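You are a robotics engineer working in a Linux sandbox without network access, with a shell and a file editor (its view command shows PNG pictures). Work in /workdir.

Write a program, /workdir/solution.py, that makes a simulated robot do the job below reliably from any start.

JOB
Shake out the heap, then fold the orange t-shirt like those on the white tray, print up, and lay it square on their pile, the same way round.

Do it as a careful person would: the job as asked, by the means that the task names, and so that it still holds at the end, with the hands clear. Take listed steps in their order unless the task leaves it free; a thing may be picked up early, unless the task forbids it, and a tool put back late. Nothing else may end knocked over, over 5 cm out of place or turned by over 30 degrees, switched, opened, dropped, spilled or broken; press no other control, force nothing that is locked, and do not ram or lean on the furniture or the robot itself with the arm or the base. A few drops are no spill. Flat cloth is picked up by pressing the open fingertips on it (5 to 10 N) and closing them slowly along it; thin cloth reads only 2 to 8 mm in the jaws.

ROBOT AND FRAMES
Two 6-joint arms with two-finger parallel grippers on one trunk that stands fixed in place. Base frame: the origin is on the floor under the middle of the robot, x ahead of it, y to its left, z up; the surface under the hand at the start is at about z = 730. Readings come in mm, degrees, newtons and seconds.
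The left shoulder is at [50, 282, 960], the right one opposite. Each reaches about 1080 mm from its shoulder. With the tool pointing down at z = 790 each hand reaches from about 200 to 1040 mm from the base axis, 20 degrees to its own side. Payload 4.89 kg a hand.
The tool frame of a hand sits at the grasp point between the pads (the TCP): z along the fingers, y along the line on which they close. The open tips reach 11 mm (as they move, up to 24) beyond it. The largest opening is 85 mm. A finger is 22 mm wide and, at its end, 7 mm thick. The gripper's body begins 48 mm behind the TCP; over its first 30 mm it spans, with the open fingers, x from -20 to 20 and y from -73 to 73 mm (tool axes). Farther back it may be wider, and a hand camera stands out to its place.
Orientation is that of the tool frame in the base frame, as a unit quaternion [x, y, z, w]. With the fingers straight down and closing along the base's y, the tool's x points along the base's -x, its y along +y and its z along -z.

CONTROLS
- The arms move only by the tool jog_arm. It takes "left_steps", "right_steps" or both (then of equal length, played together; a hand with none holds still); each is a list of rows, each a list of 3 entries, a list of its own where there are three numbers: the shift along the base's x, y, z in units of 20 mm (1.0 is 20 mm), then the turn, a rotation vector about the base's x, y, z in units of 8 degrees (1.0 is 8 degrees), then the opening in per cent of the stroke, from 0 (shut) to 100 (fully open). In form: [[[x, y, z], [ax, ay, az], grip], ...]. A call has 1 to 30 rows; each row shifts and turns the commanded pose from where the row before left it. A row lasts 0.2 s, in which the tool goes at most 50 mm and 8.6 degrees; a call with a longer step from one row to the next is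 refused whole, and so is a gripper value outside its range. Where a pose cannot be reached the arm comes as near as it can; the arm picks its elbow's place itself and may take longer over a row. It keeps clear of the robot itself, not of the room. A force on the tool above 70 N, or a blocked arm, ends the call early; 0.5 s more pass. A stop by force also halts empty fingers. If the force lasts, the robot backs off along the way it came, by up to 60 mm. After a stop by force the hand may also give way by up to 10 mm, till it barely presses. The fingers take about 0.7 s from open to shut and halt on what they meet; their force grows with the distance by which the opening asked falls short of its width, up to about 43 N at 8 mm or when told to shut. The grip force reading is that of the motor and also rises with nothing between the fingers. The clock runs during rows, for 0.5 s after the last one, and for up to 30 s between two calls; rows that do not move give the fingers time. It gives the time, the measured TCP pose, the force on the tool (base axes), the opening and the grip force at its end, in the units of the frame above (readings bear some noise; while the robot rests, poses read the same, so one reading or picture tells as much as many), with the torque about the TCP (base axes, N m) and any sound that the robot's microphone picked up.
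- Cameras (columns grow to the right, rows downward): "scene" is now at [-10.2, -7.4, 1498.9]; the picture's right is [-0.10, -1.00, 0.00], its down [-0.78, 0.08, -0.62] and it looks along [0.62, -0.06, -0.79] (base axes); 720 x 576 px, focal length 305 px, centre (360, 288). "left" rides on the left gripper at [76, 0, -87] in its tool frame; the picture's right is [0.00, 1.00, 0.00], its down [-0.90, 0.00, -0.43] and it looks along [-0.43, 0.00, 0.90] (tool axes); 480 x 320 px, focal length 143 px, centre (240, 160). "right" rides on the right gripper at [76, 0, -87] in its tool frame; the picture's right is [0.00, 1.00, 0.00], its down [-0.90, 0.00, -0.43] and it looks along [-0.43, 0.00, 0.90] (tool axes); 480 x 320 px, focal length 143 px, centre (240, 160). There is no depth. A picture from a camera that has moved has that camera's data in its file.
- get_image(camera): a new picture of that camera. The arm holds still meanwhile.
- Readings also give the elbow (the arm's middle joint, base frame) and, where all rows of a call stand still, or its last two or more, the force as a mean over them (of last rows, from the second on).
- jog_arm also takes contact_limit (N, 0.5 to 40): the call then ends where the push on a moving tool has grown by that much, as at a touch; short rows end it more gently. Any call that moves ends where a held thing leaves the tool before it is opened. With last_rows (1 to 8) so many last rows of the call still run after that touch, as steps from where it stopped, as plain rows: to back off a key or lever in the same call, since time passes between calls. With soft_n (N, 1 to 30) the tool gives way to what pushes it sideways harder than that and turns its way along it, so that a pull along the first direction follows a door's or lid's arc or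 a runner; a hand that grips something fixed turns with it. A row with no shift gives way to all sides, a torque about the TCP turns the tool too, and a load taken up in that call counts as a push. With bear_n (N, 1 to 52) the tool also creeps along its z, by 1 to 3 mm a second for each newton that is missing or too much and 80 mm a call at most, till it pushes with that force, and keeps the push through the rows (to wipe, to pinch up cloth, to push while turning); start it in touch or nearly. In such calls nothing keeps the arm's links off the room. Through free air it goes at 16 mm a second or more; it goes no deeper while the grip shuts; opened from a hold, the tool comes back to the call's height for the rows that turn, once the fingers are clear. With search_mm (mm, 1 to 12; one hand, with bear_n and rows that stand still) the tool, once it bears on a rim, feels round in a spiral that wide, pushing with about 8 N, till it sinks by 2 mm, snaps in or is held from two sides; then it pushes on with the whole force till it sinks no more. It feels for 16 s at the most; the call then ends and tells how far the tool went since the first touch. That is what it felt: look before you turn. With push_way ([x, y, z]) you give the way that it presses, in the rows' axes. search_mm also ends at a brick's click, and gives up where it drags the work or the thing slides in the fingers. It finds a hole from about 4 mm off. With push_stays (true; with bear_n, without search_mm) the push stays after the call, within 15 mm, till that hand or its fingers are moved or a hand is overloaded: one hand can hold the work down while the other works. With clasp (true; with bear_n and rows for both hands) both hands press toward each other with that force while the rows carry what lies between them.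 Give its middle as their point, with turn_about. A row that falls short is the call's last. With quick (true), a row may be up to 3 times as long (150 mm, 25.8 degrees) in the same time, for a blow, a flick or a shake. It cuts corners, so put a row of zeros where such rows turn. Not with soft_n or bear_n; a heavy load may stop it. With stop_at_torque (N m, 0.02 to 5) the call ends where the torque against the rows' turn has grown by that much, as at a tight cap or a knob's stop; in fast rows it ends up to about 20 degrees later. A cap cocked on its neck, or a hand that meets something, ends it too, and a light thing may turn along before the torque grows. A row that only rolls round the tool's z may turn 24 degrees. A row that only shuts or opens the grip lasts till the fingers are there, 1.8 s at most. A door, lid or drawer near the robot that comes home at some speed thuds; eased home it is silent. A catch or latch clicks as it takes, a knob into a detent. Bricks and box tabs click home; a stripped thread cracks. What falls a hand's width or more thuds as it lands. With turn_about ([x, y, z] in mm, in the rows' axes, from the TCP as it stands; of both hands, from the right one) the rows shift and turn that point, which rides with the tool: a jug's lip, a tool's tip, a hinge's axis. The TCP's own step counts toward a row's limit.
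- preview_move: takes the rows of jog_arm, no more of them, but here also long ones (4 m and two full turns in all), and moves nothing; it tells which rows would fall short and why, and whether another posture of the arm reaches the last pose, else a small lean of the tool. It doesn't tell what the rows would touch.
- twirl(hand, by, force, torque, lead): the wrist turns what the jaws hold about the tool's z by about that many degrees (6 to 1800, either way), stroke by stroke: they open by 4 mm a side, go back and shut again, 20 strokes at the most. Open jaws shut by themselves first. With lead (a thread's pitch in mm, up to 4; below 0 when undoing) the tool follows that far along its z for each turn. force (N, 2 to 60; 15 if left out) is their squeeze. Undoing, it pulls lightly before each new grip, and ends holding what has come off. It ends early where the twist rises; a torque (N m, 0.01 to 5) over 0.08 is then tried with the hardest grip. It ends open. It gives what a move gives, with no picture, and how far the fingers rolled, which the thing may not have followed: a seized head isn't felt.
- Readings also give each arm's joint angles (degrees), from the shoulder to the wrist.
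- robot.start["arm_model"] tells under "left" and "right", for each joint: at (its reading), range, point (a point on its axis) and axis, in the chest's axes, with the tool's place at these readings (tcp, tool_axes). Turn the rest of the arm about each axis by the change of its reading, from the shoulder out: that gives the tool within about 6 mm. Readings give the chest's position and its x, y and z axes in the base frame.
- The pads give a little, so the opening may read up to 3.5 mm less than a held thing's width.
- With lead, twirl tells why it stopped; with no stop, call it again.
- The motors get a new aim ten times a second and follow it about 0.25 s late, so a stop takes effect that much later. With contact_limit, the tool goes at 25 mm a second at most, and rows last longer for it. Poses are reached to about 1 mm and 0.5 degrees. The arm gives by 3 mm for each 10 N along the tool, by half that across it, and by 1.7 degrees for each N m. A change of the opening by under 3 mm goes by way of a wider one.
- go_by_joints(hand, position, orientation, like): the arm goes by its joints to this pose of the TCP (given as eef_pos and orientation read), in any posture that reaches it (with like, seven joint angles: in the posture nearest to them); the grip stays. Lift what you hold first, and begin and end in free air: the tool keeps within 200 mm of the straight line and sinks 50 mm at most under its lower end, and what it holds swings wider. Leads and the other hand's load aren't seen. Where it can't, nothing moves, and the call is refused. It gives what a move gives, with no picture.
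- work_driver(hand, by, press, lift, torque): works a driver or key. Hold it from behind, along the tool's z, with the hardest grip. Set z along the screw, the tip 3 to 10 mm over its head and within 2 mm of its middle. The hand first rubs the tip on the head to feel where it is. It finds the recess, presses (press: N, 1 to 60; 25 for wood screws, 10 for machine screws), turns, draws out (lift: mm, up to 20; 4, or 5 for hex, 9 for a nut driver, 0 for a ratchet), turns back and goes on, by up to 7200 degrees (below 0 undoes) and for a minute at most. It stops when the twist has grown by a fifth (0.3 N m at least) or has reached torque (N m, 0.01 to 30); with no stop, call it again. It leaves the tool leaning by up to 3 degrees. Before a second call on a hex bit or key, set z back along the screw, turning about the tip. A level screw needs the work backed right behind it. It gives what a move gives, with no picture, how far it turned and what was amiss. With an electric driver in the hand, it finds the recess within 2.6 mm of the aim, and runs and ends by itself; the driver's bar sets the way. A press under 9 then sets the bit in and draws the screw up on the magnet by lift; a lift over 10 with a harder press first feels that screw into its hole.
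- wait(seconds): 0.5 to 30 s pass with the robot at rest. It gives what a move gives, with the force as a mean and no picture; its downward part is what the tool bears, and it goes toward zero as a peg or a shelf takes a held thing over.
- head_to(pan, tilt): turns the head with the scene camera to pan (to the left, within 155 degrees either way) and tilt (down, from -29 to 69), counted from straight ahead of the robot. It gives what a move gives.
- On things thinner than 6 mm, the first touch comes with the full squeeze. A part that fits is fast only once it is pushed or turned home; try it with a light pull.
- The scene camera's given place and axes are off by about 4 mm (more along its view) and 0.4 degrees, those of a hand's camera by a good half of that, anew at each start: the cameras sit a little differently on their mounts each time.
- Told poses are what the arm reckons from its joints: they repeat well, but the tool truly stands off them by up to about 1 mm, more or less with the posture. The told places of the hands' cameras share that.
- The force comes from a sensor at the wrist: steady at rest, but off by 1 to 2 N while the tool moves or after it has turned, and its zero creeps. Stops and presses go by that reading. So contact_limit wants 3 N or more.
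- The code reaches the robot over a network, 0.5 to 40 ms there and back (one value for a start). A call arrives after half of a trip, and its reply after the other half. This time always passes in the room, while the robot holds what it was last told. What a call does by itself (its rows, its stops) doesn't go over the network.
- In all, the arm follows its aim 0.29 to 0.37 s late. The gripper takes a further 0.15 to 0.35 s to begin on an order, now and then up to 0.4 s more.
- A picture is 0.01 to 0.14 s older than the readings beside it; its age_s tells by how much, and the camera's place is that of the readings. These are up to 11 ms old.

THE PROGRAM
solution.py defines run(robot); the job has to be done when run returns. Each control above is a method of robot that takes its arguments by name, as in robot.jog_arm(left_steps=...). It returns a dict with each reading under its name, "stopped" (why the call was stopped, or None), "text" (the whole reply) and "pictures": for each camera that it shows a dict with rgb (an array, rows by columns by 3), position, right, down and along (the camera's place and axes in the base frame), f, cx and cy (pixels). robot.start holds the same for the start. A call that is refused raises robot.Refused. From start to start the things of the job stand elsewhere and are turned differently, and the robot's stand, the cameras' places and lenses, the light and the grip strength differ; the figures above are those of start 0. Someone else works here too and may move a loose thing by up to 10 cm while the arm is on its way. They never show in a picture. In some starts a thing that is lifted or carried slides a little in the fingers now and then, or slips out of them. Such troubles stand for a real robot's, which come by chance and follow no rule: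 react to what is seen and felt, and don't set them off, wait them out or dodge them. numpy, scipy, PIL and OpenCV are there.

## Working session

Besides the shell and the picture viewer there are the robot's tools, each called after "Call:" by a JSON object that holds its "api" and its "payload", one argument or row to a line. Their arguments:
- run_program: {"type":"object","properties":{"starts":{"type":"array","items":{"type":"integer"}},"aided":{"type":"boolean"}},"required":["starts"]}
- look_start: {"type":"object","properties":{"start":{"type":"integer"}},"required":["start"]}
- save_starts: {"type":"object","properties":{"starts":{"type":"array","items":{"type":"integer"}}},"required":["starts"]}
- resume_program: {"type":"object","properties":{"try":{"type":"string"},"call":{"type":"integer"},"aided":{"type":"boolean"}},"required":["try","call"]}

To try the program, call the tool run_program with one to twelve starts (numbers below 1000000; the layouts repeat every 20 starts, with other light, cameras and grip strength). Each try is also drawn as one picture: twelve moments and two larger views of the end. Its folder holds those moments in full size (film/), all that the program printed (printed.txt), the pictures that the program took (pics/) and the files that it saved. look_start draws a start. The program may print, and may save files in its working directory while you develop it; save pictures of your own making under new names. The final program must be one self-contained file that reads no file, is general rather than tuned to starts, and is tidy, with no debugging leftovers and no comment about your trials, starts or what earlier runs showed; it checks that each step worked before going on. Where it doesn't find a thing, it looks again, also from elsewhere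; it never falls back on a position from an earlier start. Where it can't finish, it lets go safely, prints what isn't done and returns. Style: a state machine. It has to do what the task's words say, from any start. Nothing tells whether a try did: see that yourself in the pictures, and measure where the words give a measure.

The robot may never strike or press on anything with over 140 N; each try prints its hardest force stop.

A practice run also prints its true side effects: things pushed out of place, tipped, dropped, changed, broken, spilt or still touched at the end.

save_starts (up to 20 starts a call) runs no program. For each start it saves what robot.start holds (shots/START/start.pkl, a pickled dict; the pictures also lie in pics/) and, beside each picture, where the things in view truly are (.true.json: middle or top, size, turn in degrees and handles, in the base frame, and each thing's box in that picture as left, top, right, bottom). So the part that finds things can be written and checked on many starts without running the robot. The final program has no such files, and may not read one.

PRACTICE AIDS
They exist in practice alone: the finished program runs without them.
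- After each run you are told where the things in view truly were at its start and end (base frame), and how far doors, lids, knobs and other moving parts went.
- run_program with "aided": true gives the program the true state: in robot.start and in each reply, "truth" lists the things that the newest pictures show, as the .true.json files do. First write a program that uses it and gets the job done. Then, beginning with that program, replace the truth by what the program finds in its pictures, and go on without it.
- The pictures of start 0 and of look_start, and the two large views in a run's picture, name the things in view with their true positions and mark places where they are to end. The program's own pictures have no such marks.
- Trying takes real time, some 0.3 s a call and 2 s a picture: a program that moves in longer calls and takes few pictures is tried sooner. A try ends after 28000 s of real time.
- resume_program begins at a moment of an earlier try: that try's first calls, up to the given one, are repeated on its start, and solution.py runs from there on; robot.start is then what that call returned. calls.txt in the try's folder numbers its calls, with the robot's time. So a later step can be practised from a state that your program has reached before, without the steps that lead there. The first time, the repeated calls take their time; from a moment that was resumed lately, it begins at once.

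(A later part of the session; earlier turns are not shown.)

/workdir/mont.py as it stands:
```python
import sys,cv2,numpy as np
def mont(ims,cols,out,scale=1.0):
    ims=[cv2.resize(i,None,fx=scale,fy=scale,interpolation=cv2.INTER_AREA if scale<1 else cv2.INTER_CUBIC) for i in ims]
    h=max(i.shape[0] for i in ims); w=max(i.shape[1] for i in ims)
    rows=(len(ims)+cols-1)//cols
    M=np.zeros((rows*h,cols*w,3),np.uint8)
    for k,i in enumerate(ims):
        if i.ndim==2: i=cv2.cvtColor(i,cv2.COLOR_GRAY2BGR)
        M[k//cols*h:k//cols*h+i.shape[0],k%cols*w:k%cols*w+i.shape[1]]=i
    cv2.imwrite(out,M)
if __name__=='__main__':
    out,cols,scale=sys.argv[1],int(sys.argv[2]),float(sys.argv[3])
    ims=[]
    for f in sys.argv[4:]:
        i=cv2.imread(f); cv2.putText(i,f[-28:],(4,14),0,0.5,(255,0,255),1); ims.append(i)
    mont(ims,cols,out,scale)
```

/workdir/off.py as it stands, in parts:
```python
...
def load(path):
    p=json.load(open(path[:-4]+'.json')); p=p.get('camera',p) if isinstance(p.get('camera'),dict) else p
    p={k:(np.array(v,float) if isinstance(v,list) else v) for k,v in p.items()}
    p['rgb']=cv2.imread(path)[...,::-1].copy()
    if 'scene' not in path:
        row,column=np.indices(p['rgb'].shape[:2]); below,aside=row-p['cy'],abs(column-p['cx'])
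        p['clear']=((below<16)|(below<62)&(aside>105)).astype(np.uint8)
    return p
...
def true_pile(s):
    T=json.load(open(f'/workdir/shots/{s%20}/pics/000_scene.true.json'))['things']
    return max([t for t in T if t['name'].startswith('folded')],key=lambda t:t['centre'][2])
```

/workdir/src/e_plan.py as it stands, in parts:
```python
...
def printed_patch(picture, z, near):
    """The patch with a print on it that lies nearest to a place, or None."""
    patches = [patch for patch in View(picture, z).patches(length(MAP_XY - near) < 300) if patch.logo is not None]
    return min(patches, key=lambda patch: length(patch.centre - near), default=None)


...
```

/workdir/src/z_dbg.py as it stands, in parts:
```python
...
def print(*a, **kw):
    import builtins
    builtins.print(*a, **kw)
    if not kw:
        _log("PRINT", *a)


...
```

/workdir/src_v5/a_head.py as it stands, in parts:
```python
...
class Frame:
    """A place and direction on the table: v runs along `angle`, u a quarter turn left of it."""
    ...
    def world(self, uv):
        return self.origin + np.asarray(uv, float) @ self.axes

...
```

View /workdir/v/b.png

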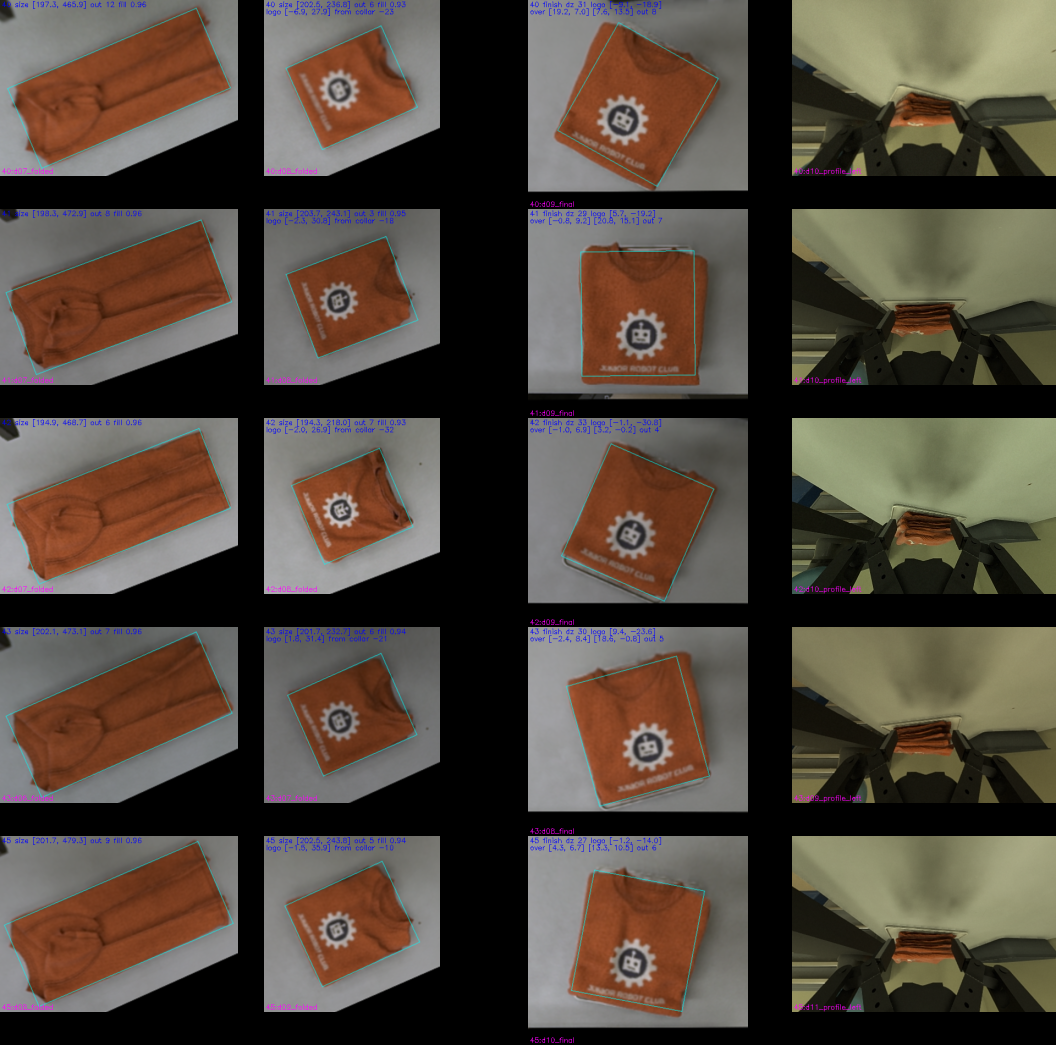

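View /workdir/v/a.png

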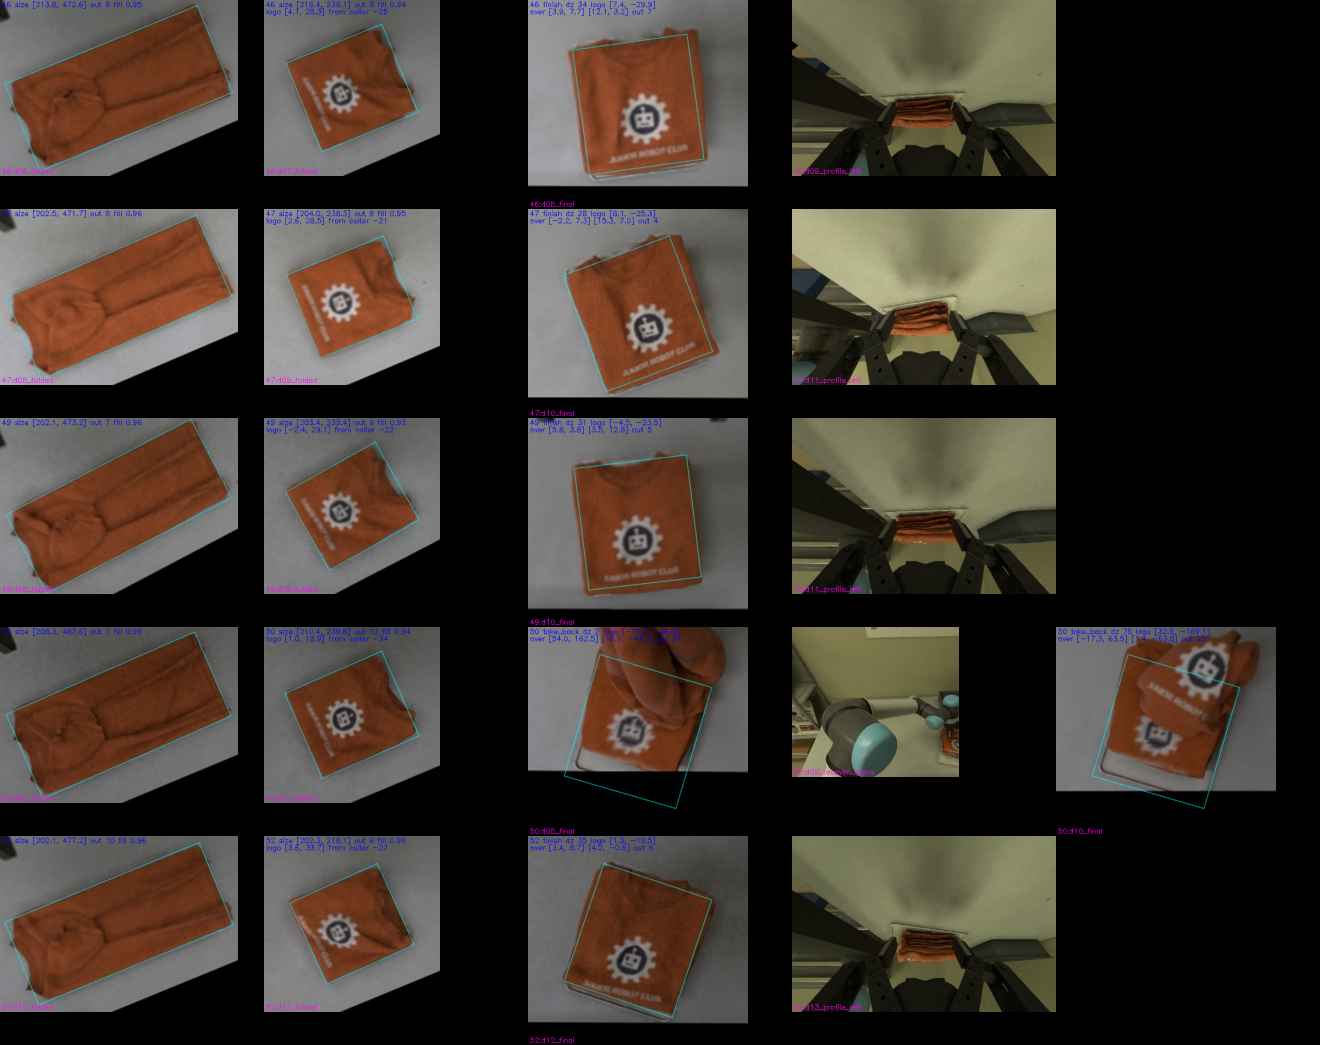

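```bash
cd /workdir; for d in runs/019_* runs/011_*; do echo -n "$(basename $d) "; grep -m1 PILE $d/log.txt | cut -c20- | sed 's/np.float64//g'; grep -A1 "SHIFT" $d/log.txt | tail -1 | cut -c22-200; done
```

```text
019_start40 ILE ([419.6, -360.5], (150.5), [207.1, 225.4], (791.7), 'out 7', [-8.1, 56.8])
   jog 17 {}  ([385.1, -251.8, 831.1], 7.1, [5.2, 1.9, 4.2]) ([309.0, -388.2, 831.2], 6.9, [3.0, -2.7, 4.7]) 
019_start41 ILE ([362.2, -385.7], (180.5), [206.1, 226.1], (794.0), 'out 6', [-8.4, 57.0])
   jog 17 {}  ([275.1, -308.0, 832.8], 6.8, [-6.0, -3.1, 3.5]) ([276.8, -464.9, 832.8], 7.6, [0.2, 2.2, 0.1]) 
019_start42 ILE ([519.7, -324.1], (156.3), [204.0, 222.9], (791.2), 'out 7', [-8.5, 56.4])
   jog 15 {}  ([482.7, -226.2, 832.0], 7.1, [-0.3, -4.0, 8.5]) ([422.9, -362.1, 830.8], 7.6, [0.8, 0.0, 6.7]) 
019_start43 ILE ([407.0, -323.1], (-164.6), [207.3, 226.1], (790.4), 'out 7', [-8.4, 56.1])
   jog 16 {}  ([309.0, -270.1, 830.5], 7.2, [3.9, 0.0, 5.2]) ([349.5, -419.6, 830.1], 6.3, [4.4, 3.0, 7.4]) 
019_start44 ILE ([425.4, -311.7], (-160.8), [207.8, 226.4], (791.8), 'out 7', [-8.4, 57.1])
019_start45 ILE ([379.0, -357.7], (169.3), [204.1, 223.5], (796.4), 'out 6', [-8.0, 55.9])
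   jog 17 {}  ([308.4, -264.8, 835.2], 6.0, [0.2, -2.3, 3.6]) ([279.2, -418.1, 835.5], 6.9, [1.7, -8.2, -4.2]) 
019_start46 ILE ([379.5, -305.0], (187.9), [210.3, 229.2], (787.6), 'out 7', [-9.3, 57.2])
   jog 17 {}  ([287.4, -233.6, 829.6], 6.5, [4.4, 3.5, 12.5]) ([310.8, -401.3, 829.7], 5.3, [3.9, 2.1, 10.7]) 
019_start47 ILE ([495.1, -388.8], (-159.4), [206.3, 225.1], (792.1), 'out 7', [-8.4, 56.5])
   jog 17 {}  ([388.6, -345.4, 832.6], 7.8, [2.7, -2.6, 4.2]) ([444.4, -492.0, 831.3], 7.8, [1.0, 2.9, 8.8]) 
019_start49 ILE ([367.4, -368.1], (186.9), [205.2, 223.1], (795.1), 'out 8', [-8.7, 55.8])
   jog 16 {}  ([278.1, -299.7, 834.2], 6.3, [2.7, 1.5, 3.5]) ([296.3, -455.4, 833.7], 5.2, [-0.9, -1.0, 3.1]) 
019_start50 ILE ([401.1, -364.6], (163.6), [211.0, 229.8], (780.0), 'out 7', [-9.1, 57.8])
   jog 17 {}  ([342.6, -261.5, 825.4], 6.3, [-6.2, 0.9, 7.6]) ([295.6, -420.1, 823.9], 6.6, [-13.6, 0.3, 14.5]) 
019_start52 ILE ([391.5, -329.3], (161.4), [206.8, 225.8], (792.5), 'out 7', [-8.5, 56.6])
   jog 15 {}  ([346.2, -232.2, 831.5], 6.7, [1.3, -0.1, 3.3]) ([297.7, -379.8, 831.8], 6.5, [1.3, 1.3, 6.7]) 
019_start59 ILE ([419.0, -249.0], (-164.5), [209.5, 228.9], (785.7), 'out 7', [-8.0, 57.4])
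011_start12 ILE ([388.7, -330.5], (161.9), [207.9, 228.2], (794.5), 'out 6', [-8.9, 56.2])
   jog 17 {}  ([328.5, -227.5, 833.7], 6.4, [3.5, -8.1, 7.6]) ([279.4, -376.9, 833.2], 4.8, [-4.5, 3.9, 0.5]) 
011_start13 ILE ([415.6, -303.4], (-151.3), [208.7, 227.5], (789.1), 'out 7', [-8.5, 57.1])
011_start14 ILE ([407.3, -376.4], (186.7), [206.4, 226.6], (792.1), 'out 8', [-8.3, 56.8])
011_start15 ILE ([528.5, -371.2], (187.6), [207.5, 226.0], (788.4), 'out 7', [-8.8, 56.3])
011_start16 ILE ([405.6, -382.6], (159.2), [205.0, 223.8], (792.8), 'out 6', [-8.5, 55.8])
011_start17 ILE ([417.9, -385.7], (-164.6), [207.9, 226.5], (791.4), 'out 7', [-8.4, 56.5])
011_start18 ILE ([413.2, -265.4], (163.2), [206.2, 224.0], (789.9), 'out 7', [-8.7, 56.9])
   jog 16 {}  ([354.2, -165.1, 829.9], 6.7, [1.3, -2.4, 8.0]) ([309.1, -315.5, 830.1], 7.0, [6.2, 1.7, 11.9]) 
011_start19 ILE ([420.7, -253.4], (-164.6), [209.8, 229.2], (785.3), 'out 6', [-8.9, 56.5])
011_start20 ILE ([417.1, -361.6], (150.8), [205.2, 224.1], (792.8), 'out 7', [-9.2, 56.1])
   jog 16 {}  ([380.5, -246.1, 832.6], 7.2, [-0.9, 1.6, 9.1]) ([299.8, -391.1, 832.4], 6.0, [-2.7, -2.4, 7.3]) 
011_start21 ILE ([360.2, -385.0], (180.5), [208.6, 226.7], (788.8), 'out 6', [-8.9, 56.6])
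011_start22 ILE ([517.7, -321.3], (157.1), [208.0, 226.1], (787.0), 'out 8', [-9.4, 56.9])
011_start27 ILE ([495.7, -392.0], (-159.6), [207.5, 226.1], (787.3), 'out 7', [-8.4, 56.4])
   jog 17 {}  ([384.5, -348.3, 830.3], 7.1, [2.5, 3.8, 9.7]) ([440.4, -498.6, 829.6], 6.9, [3.6, 4.4, 10.1]) 
```

```bash
cd /workdir; cat runs/019_start50/pics/004_right.json; echo; head -12 runs/019_start50/log.txt | cut -c1-200; cat > t10.py <<'E'
from off import *
for d in sorted(glob.glob('runs/019_*'))+sorted(glob.glob('runs/011_*')):
    s=int(d.split('start')[1]); T=true_pile(s)
    fs=sorted(glob.glob(d+'/pics/*_right.png'))[1:3]
    out=[]; L=[]
    jogs=[eval(re.search(r'\) (\(\[.*\]\))',l)[1])[0] for l in open(d+'/log.txt') if '  jog' in l][1:3]
    for f,j in zip(fs,jogs):
        p=load(f); J=json.load(open(f[:-4]+'.json'))
        patch=printed_patch(p,796,np.array(T['centre'][:2]))
        fr=Frame(T['centre'][:2],T['yaw']-90)
        L.append(patch.logo); out.append((np.round(patch.logo-fr.world((0,56)),1).tolist(),J.get('age_s'),np.round(p['position']-j,1).tolist()))
    print(s,np.round(L[0]-L[1],1),out)
E
python3 t10.py
```

```text
{"position": [351.0, -517.0, 1240.9], "right": [0.0025, 1.0, 0.0055], "down": [0.9032, -0.0047, 0.4292], "along": [0.4292, 0.0039, -0.9032], "f": 143.2, "cx": 240.0, "cy": 160.0, "age_s": 0.09}
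06:19:10 t=0.0 #0 VARIANT 50 tilt 11.0 18.0
06:19:10 t=0.0 #0 STATE survey
06:19:13 t=2.9 #1   jog 11 {}  ([520.0, 430.3, 1133.5], 85.0, [2.3, -1.0, 0.1]) ([520.1, -331.2, 1133.6], 85.0, [3.1, 2.8, -0.4]) 
06:19:15 t=2.9 #2   pic scene {'own_corners': [[493.0, 25.0, 732.0], [569.0, 43.0, 731.0], [591.0, -78.0, 731.0], [513.0, 93.0, 733.0]], 'neck': [665.0, -33.0, 731.0], 'lies_open': 0.17, 'top_z': 858.
06:19:17 t=5.7 #3   jog 11 {}  ([519.6, 429.5, 1133.7], 85.0, [2.3, -0.5, -1.3]) ([426.7, -516.4, 1153.6], 85.0, [0.3, 0.0, -0.2]) 
06:19:18 t=5.7 #4   pic right {'own_corners': [[493.0, 25.0, 732.0], [569.0, 43.0, 731.0], [591.0, -78.0, 731.0], [513.0, 93.0, 733.0]], 'neck': [665.0, -33.0, 731.0], 'lies_open': 0.17, 'top_z': 858.
06:19:20 t=7.2 #5   jog 4 {}  ([520.9, 430.3, 1132.9], 85.0, [1.4, -0.7, -0.8]) ([453.5, -371.6, 1032.6], 85.0, [-0.2, -0.1, 0.2]) 
06:19:20 t=7.2 #6   pic right {'own_corners': [[493.0, 25.0, 732.0], [569.0, 43.0, 731.0], [591.0, -78.0, 731.0], [513.0, 93.0, 733.0]], 'neck': [665.0, -33.0, 731.0], 'lies_open': 0.17, 'top_z': 858.
06:19:20 t=7.2 #6 PILE ([401.1, -364.6], np.float64(163.6), [211.0, 229.8], np.float64(780.0), 'out 7', [-9.1, 57.8])
06:19:20 t=7.2 #6 STATE inspect
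06:19:24 t=11.1 #7   jog 11 {}  ([640.0, 10.2, 1078.3], 85.0, [0.0, 0.3, -0.3]) ([520.6, -329.7, 1132.4], 85.0, [2.5, 2.5, 0.0]) 
06:19:26 t=11.1 #8   pic left {'own_corners': [[493.0, 25.0, 732.0], [569.0, 43.0, 731.0], [591.0, -78.0, 731.0], [513.0, 93.0, 733.0]], 'neck': [665.0, -33.0, 731.0], 'lies_open': 0.17, 'top_z': 858.
40 [-0.8 -1.3] [([3.8, 3.0], 0.032, [-74.9, 0.7, 87.6]), ([4.6, 4.3], 0.023, [-75.4, 0.0, 87.3])]
41 [ 0.3 -1.2] [([3.6, 1.7], 0.043, [-75.9, 0.1, 87.2]), ([3.3, 2.8], 0.045, [-74.8, 0.6, 88.2])]
42 [ 0.2 -1.8] [([6.9, 0.6], 0.025, [-75.3, 0.1, 87.5]), ([6.7, 2.4], 0.029, [-75.5, 0.7, 87.3])]
43 [-0.8 -2.1] [([1.1, 2.8], 0.049, [-75.5, -0.3, 87.4]), ([1.9, 4.9], 0.022, [-75.0, 0.7, 87.5])]
44 [-0.2 -1.4] [([2.0, 4.5], 0.05, [-76.0, -0.2, 87.1]), ([2.2, 5.9], 0.043, [-75.6, 0.5, 87.4])]
45 [-0.  -0.2] [([5.5, 7.2], 0.035, [-75.7, -0.2, 87.3]), ([5.5, 7.4], 0.049, [-75.2, 1.0, 87.9])]
46 [-0.5 -3. ] [([0.2, 4.9], 0.125, [-75.9, 0.0, 87.6]), ([0.7, 7.9], 0.101, [-75.3, 0.4, 87.5])]
47 [-0.4 -1.6] [([2.6, 6.0], 0.049, [-75.8, 1.1, 87.5]), ([2.9, 7.6], 0.035, [-75.7, -0.2, 87.5])]
49 [-0.6 -0.5] [([-5.1, 5.2], 0.045, [-76.6, 0.6, 87.2]), ([-4.5, 5.7], 0.03, [-76.5, -0.2, 87.1])]
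50 [-0.9 -4.4] [([4.8, -4.7], 0.09, [-75.7, -0.6, 87.3]), ([5.7, -0.3], 0.073, [-75.5, -0.4, 87.8])]
52 [-1.4 -0.9] [([1.5, 4.7], 0.08, [-75.7, 0.7, 87.0]), ([2.9, 5.5], 0.084, [-75.0, 0.7, 87.9])]
59 [-2.  -3.1] [([-3.6, 4.9], 0.134, [-75.7, 0.4, 87.5]), ([-1.6, 8.1], 0.126, [-75.5, 0.6, 87.5])]
12 [-0.5 -0.6] [([-0.5, 3.8], 0.045, [-76.5, -0.4, 87.1]), ([0.1, 4.4], 0.028, [-75.4, 0.9, 87.9])]
13 [-1.2 -2. ] [([-6.1, 4.7], 0.019, [-75.4, 0.3, 87.9]), ([-4.9, 6.7], 0.044, [-75.9, -0.2, 87.3])]
14 [ 0.8 -1.5] [([4.3, 7.2], 0.124, [-75.9, -0.2, 87.3]), ([3.5, 8.8], 0.115, [-75.5, 0.3, 87.6])]
15 [-1.  -2.7] [([3.7, 0.2], 0.049, [-75.9, -0.4, 86.7]), ([4.8, 2.9], 0.036, [-75.2, 0.4, 87.7])]
16 [-0.8 -1.1] [([4.8, 3.0], 0.042, [-76.2, 0.0, 87.0]), ([5.6, 4.1], 0.031, [-75.4, 1.2, 87.8])]
17 [ 0.1 -1.6] [([0.6, 5.6], 0.033, [-75.9, -0.4, 87.3]), ([0.6, 7.1], 0.044, [-75.9, 0.0, 87.1])]
18 [-0.5 -2.1] [([2.6, 1.7], 0.032, [-76.1, -0.9, 87.6]), ([3.1, 3.8], 0.033, [-75.4, 0.6, 88.0])]
19 [ 0.1 -3.9] [([0.9, 1.1], 0.035, [-75.1, -0.1, 88.0]), ([0.8, 5.0], 0.033, [-75.3, 0.7, 87.6])]
20 [ 0.7 -1. ] [([3.6, 2.6], 0.086, [-75.4, -0.4, 87.6]), ([2.9, 3.6], 0.109, [-75.9, -0.2, 87.7])]
21 [-0.6 -2.4] [([1.3, 1.5], 0.054, [-75.4, -0.4, 87.5]), ([1.9, 3.9], 0.046, [-76.0, 1.2, 87.7])]
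22 [-1.3 -2.4] [([3.1, 2.6], 0.129, [-75.0, -0.2, 87.6]), ([4.4, 5.1], 0.11, [-75.4, 0.7, 87.9])]
27 [-1.1 -2.8] [([3.1, 1.9], 0.024, [-76.1, 0.3, 87.5]), ([4.2, 4.7], 0.03, [-76.0, 0.4, 87.4])]
```

```bash
cd /workdir; ls; wc -l src/*.py; cat build.sh; cat src/a_head.py src/b_vision.py
```

```text
__pycache__
base.py
build.sh
coll.py
cz.py
exp.py
ids.py
kin.py
mock.py
mock0.py
mont.py
mz.py
off.py
ortho.py
pics
pv.py
runs
shots
solution.py
src
src_v3
src_v4
src_v5
start0
sv.py
t1.py
t10.py
t2.py
t3.py
t4.py
t5.py
t6.py
t7.py
t8.py
t9.py
v
xp
xp.sh
   49 src/a_head.py
  197 src/b_vision.py
   63 src/c_things.py
  264 src/d_arms.py
  216 src/e_plan.py
  263 src/f_job.py
  182 src/z_dbg.py
   17 src/zz_var.py
 1251 total
#!/bin/sh
cd /workdir
if [ "$1" = final ]; then cat src/[a-f]_*.py > solution.py; else cat src/[a-f]_*.py src/z_dbg.py src/zz_var.py > solution.py; fi
python3 -m py_compile solution.py && wc -l solution.py
"""Shake out a heaped t-shirt, fold it like those on the pile and lay it on top of them.

Lengths are in mm and angles in degrees, in the robot's base frame.  On the shirt, u runs across
from the centre line and v runs from the top of the collar toward the hem.
"""
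import itertools
import math

import cv2
import numpy as np
from scipy.ndimage import gaussian_filter1d
from scipy.spatial import cKDTree
from scipy.spatial.transform import Rotation

HANDS = ("left", "right")
TABLE_Z = 730.0


def unit(angle):
    return np.array([math.cos(math.radians(angle)), math.sin(math.radians(angle))])


def heading(vector):
    return math.degrees(math.atan2(vector[1], vector[0]))


def wrap(angle, middle=0.0):
    return (angle - middle + 180.0) % 360.0 - 180.0 + middle


def length(vector):
    return np.linalg.norm(vector, axis=-1)


class Frame:
    """A place and direction on the table: v runs along `angle`, u a quarter turn left of it."""

    def __init__(self, origin, angle):
        self.origin, self.angle = np.asarray(origin, float), angle
        self.across, self.along = unit(angle + 90), unit(angle)
        self.axes = np.stack([self.across, self.along])

    def world(self, uv):
        return self.origin + np.asarray(uv, float) @ self.axes

    def local(self, xy):
        return (np.asarray(xy, float) - self.origin) @ self.axes.T


# ---------------------------------------------------------------------------------- pictures

CELL = 2.0
MAP_ORIGIN = np.array([100.0, -800.0])
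MAP_XY = MAP_ORIGIN + CELL * np.stack(np.indices((550, 800)), -1)


def to_cell(xy):
    """Map coordinates (column, row) of points on the table."""
    return ((np.asarray(xy, float) - MAP_ORIGIN) / CELL)[..., ::-1]


def map_value(layer, xy):
    column, row = np.moveaxis(np.round(to_cell(xy)).astype(int), -1, 0)
    return layer[np.clip(row, 0, layer.shape[0] - 1), np.clip(column, 0, layer.shape[1] - 1)]


def map_polygon(points):
    layer = np.zeros(MAP_XY.shape[:2], np.uint8)
    cv2.fillPoly(layer, [np.round(to_cell(points) * 8).astype(np.int32)], 1, shift=3)
    return layer > 0


def grown(mask, by):
    """The mask widened by so many mm, or narrowed if that is negative."""
    size = 2 * round(abs(by) / CELL) + 1
    disc = cv2.getStructuringElement(cv2.MORPH_ELLIPSE, (size, size))
    return (cv2.dilate if by > 0 else cv2.erode)(mask.astype(np.uint8), disc) > 0


def depth_within(mask):
    """How many mm each cell lies inside the mask; negative outside it."""
    inside, outside = (cv2.distanceTransform(part.astype(np.uint8), cv2.DIST_L2, 5) for part in (mask, ~mask))
    return (inside - outside) * CELL


def project(picture, points):
    """Pixels (column, row) of points in the base frame."""
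    ray = np.asarray(points, float) - picture["position"]
    depth = np.maximum(ray @ picture["along"], 1.0)
    column = picture["cx"] + picture["f"] * (ray @ picture["right"]) / depth
    row = picture["cy"] + picture["f"] * (ray @ picture["down"]) / depth
    return np.stack([column, row], -1) - 0.5


def resample(polygon, step=4.0):
    """Evenly spaced points round a closed polygon, anticlockwise, with their outward normals."""
    if cv2.contourArea(polygon.astype(np.float32), True) < 0:
        polygon = polygon[::-1]
    ring = np.vstack([polygon, polygon[:1]])
    run = np.r_[0, np.cumsum(length(np.diff(ring, axis=0)))]
    at = np.linspace(0, run[-1], max(12, round(run[-1] / step)), endpoint=False)
    points = np.stack([np.interp(at, run, ring[:, k]) for k in (0, 1)], 1)
    tangent = np.roll(points, -2, 0) - np.roll(points, 2, 0)
    tangent /= np.maximum(length(tangent), 1e-6)[:, None]
    return points, tangent[:, ::-1] * [1, -1]


class Patch:
    """A connected piece of orange cloth on a map, with the print that shows on it."""

    def __init__(self, contour, orange):
        self.mask = cv2.drawContours(np.zeros(orange.shape, np.uint8), [contour], 0, 1, -1) > 0
        outline = MAP_ORIGIN + CELL * contour[:, 0, ::-1].astype(float)
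        self.outline, self.normals = resample(gaussian_filter1d(outline, 1.5, axis=0, mode="wrap"))
        self.outline += self.normals * CELL / 2
        self.area = self.mask.sum() * CELL ** 2
        self.centre = MAP_XY[self.mask].mean(0)
        self.middle = (self.outline.min(0) + self.outline.max(0)) / 2
        self.logo = None
        count, _, stats, centres = cv2.connectedComponentsWithStats((self.mask & ~orange).astype(np.uint8))
        if count > 1:
            biggest = 1 + np.argmax(stats[1:, cv2.CC_STAT_AREA])
            if stats[biggest, cv2.CC_STAT_AREA] * CELL ** 2 > 1800:
                self.logo = MAP_ORIGIN + CELL * centres[biggest, ::-1]


def balanced(rgb, clear):
    """The colours without the camera's cast, taking the pale surroundings for grey."""
    colours = rgb[clear > 0]
    grey = np.median(colours[colours[:, 2] >= np.percentile(colours[:, 2], 60)], 0) + 1
    return rgb * grey.mean() / grey


class View:
    """A picture laid out as a map on a level plane."""

    def __init__(self, picture, z=TABLE_Z + 4):
        pixels = project(picture, np.dstack([MAP_XY, np.full(MAP_XY.shape[:2], z)])).astype(np.float32)
        rgb = cv2.GaussianBlur(picture["rgb"].astype(np.float32), (0, 0), 0.5)
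        clear = picture.get("clear", np.ones(rgb.shape[:2], np.uint8))
        self.rgb = cv2.remap(balanced(rgb, clear), pixels, None, cv2.INTER_LINEAR)
        self.seen = cv2.remap(clear, pixels, None, cv2.INTER_NEAREST) > 0
        red, green = self.rgb[..., 0], self.rgb[..., 1]
        self.orange = self.seen & (red - green > 0.175 * (red + green) + 3)

    def patches(self, within, least_area=6000):
        """The pieces of orange cloth inside a region, largest first."""
        orange = self.orange & within
        closed = grown(grown(orange, 2), -2).astype(np.uint8)
        contours, _ = cv2.findContours(closed, cv2.RETR_EXTERNAL, cv2.CHAIN_APPROX_NONE)
        found = [Patch(c, orange) for c in contours if cv2.contourArea(c) * CELL ** 2 > least_area]
        return sorted(found, key=lambda patch: -patch.area)


# --------------------------------------------------------------------------- the shirt's shape

HALF_SHAPE = {"neck": (52, 0), "shoulder": (150, 46), "sleeve": (262, 140), "cuff": (206, 214),
              "armpit": (170, 203), "hem": (173, 478)}
SHIRT_HALF_WIDTH, SHIRT_LENGTH = HALF_SHAPE["hem"]
HALF_OUTLINE = np.array(list(HALF_SHAPE.values()), float)
SHAPE = np.vstack([HALF_OUTLINE, HALF_OUTLINE[::-1] * [-1, 1], [[0, 14]]])
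SHAPE_POINTS, SHAPE_NORMALS = resample(SHAPE, 8.0)
PARTS = {name: ((abs(SHAPE_POINTS) >= low) & (abs(SHAPE_POINTS) <= high)).all(1) for name, low, high in [
    ("collar", (0, 0), (110, 50)), ("sleeve", (200, 50), (300, 220)), ("flank", (160, 250), (200, 420)),
    ("corner", (135, 440), (200, 500)), ("hem", (0, 460), (110, 500))]}
FLAT_GAPS = {"collar": 20, "sleeve": 32, "flank": 14, "corner": 26, "hem": 14}


class ShirtFit:
    """The flat shirt's outline, laid where it best follows the outline of a patch."""

    def __init__(self, patch):
        self.patch, self.tree = patch, cKDTree(patch.outline)
        self.frame = max(map(self.settle, self.proposals()), key=self.merit)
        flat = map_polygon(self.frame.world(SHAPE))
        self.overlap = (flat & patch.mask).sum() / (flat | patch.mask).sum()
        self.gaps = -map_value(depth_within(patch.mask), self.frame.world(SHAPE_POINTS))

    def gap(self, part, side=0):
        """The most by which the cloth's edge lies off the flat outline in a part, on one side or on both."""
        return abs(self.gaps[PARTS[part] & (side * SHAPE_POINTS[:, 0] >= 0)]).max()

    def proposals(self, count=10):
        """The places on which most pairs of like-facing outline points agree."""
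        points, normals = self.patch.outline[::2], self.patch.normals[::2]
        peaks = []
        for angle in range(0, 360, 4):
            axes = Frame((0, 0), angle).axes
            i, j = np.nonzero(normals @ (SHAPE_NORMALS @ axes).T > 0.96)
            middle = np.array([0, SHIRT_LENGTH / 2])
            bins = (points[i] - (SHAPE_POINTS[j] - middle) @ axes - self.patch.centre) / 6 + 60
            bins = bins[((bins >= 0) & (bins < 120)).all(1)].astype(int)
            votes = np.bincount(bins[:, 0] * 120 + bins[:, 1], minlength=120 * 120).reshape(120, 120)
            votes = cv2.GaussianBlur(votes.astype(np.float32), (0, 0), 1.2)
            peak = np.array(np.unravel_index(votes.argmax(), votes.shape))
            peaks.append((votes.max(), Frame(self.patch.centre + (peak - 59.5) * 6 - middle @ axes, angle)))
        tops = [peak for k, peak in enumerate(peaks) if peak[0] >= max(peaks[k - 1][0], peaks[(k + 1) % len(peaks)][0])]
        return [frame for _, frame in sorted(tops, key=lambda peak: -peak[0])[:count]]

    def pairs(self, frame, within):
        gap, nearest = self.tree.query(frame.world(SHAPE_POINTS))
        alike = ((SHAPE_NORMALS @ frame.axes) * self.patch.normals[nearest]).sum(1) > 0.7
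        return (gap < within) & alike, nearest

    def settle(self, frame):
        for within in (25, 20, 15, 12, 10, 10):
            good, nearest = self.pairs(frame, within)
            if good.sum() < 8:
                break
            points, normals = frame.world(SHAPE_POINTS[good]), self.patch.normals[nearest[good]]
            pivot = points.mean(0)
            arm = (points - pivot) / 200
            rows = np.c_[normals, arm[:, 0] * normals[:, 1] - arm[:, 1] * normals[:, 0]]
            gaps = ((self.patch.outline[nearest[good]] - points) * normals).sum(1)
            step = np.linalg.solve(rows.T @ rows + 0.3 * np.eye(3), rows.T @ gaps)
            turned = Frame(pivot + step[:2], frame.angle + math.degrees(step[2] / 200))
            frame = Frame(turned.world(Frame(pivot, frame.angle).local(frame.origin)), turned.angle)
        return frame

    def merit(self, frame):
        outside = self.patch.mask & ~map_polygon(frame.world(SHAPE))
        return self.pairs(frame, 10.0)[0].sum() * 8.0 - outside.sum() * CELL ** 2 / 80

    def lies_flat(self, leeway):
        return all(self.gap(part) < leeway * most for part, most in FLAT_GAPS.items())

    def corner(self, name, side):
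        """Where the tip of a sleeve or a corner of the hem lies, and the way from it into the cloth."""
        way, narrow = ((side, 0), 0.003) if name == "sleeve" else (unit(90 - 45 * side), 0.006)
        way = way @ self.frame.axes
        expected = self.frame.world(np.multiply(HALF_SHAPE[name], (side, 1)))
        aside, out = Frame(expected, heading(way)).local(self.patch.outline).T
        return self.patch.outline[np.argmax(out - narrow * aside ** 2)], -way


def tips_of(patch, span=9):
    """The pointed places of a patch's outline: position, inward direction and angle."""
    points = patch.outline
    ahead, behind = np.roll(points, -span, 0) - points, np.roll(points, span, 0) - points
    cross = ahead[:, 0] * behind[:, 1] - ahead[:, 1] * behind[:, 0]
    angle = np.degrees(np.arctan2(cross, (ahead * behind).sum(1))) % 360
    sharpest = np.min([np.roll(angle, k) for k in range(-span, span + 1)], 0)
    inward = (ahead + behind) / np.maximum(length(ahead + behind), 1e-6)[:, None]
    return [(points[k], inward[k], angle[k]) for k in np.nonzero((angle == sharpest) & (angle < 145))[0]]
```

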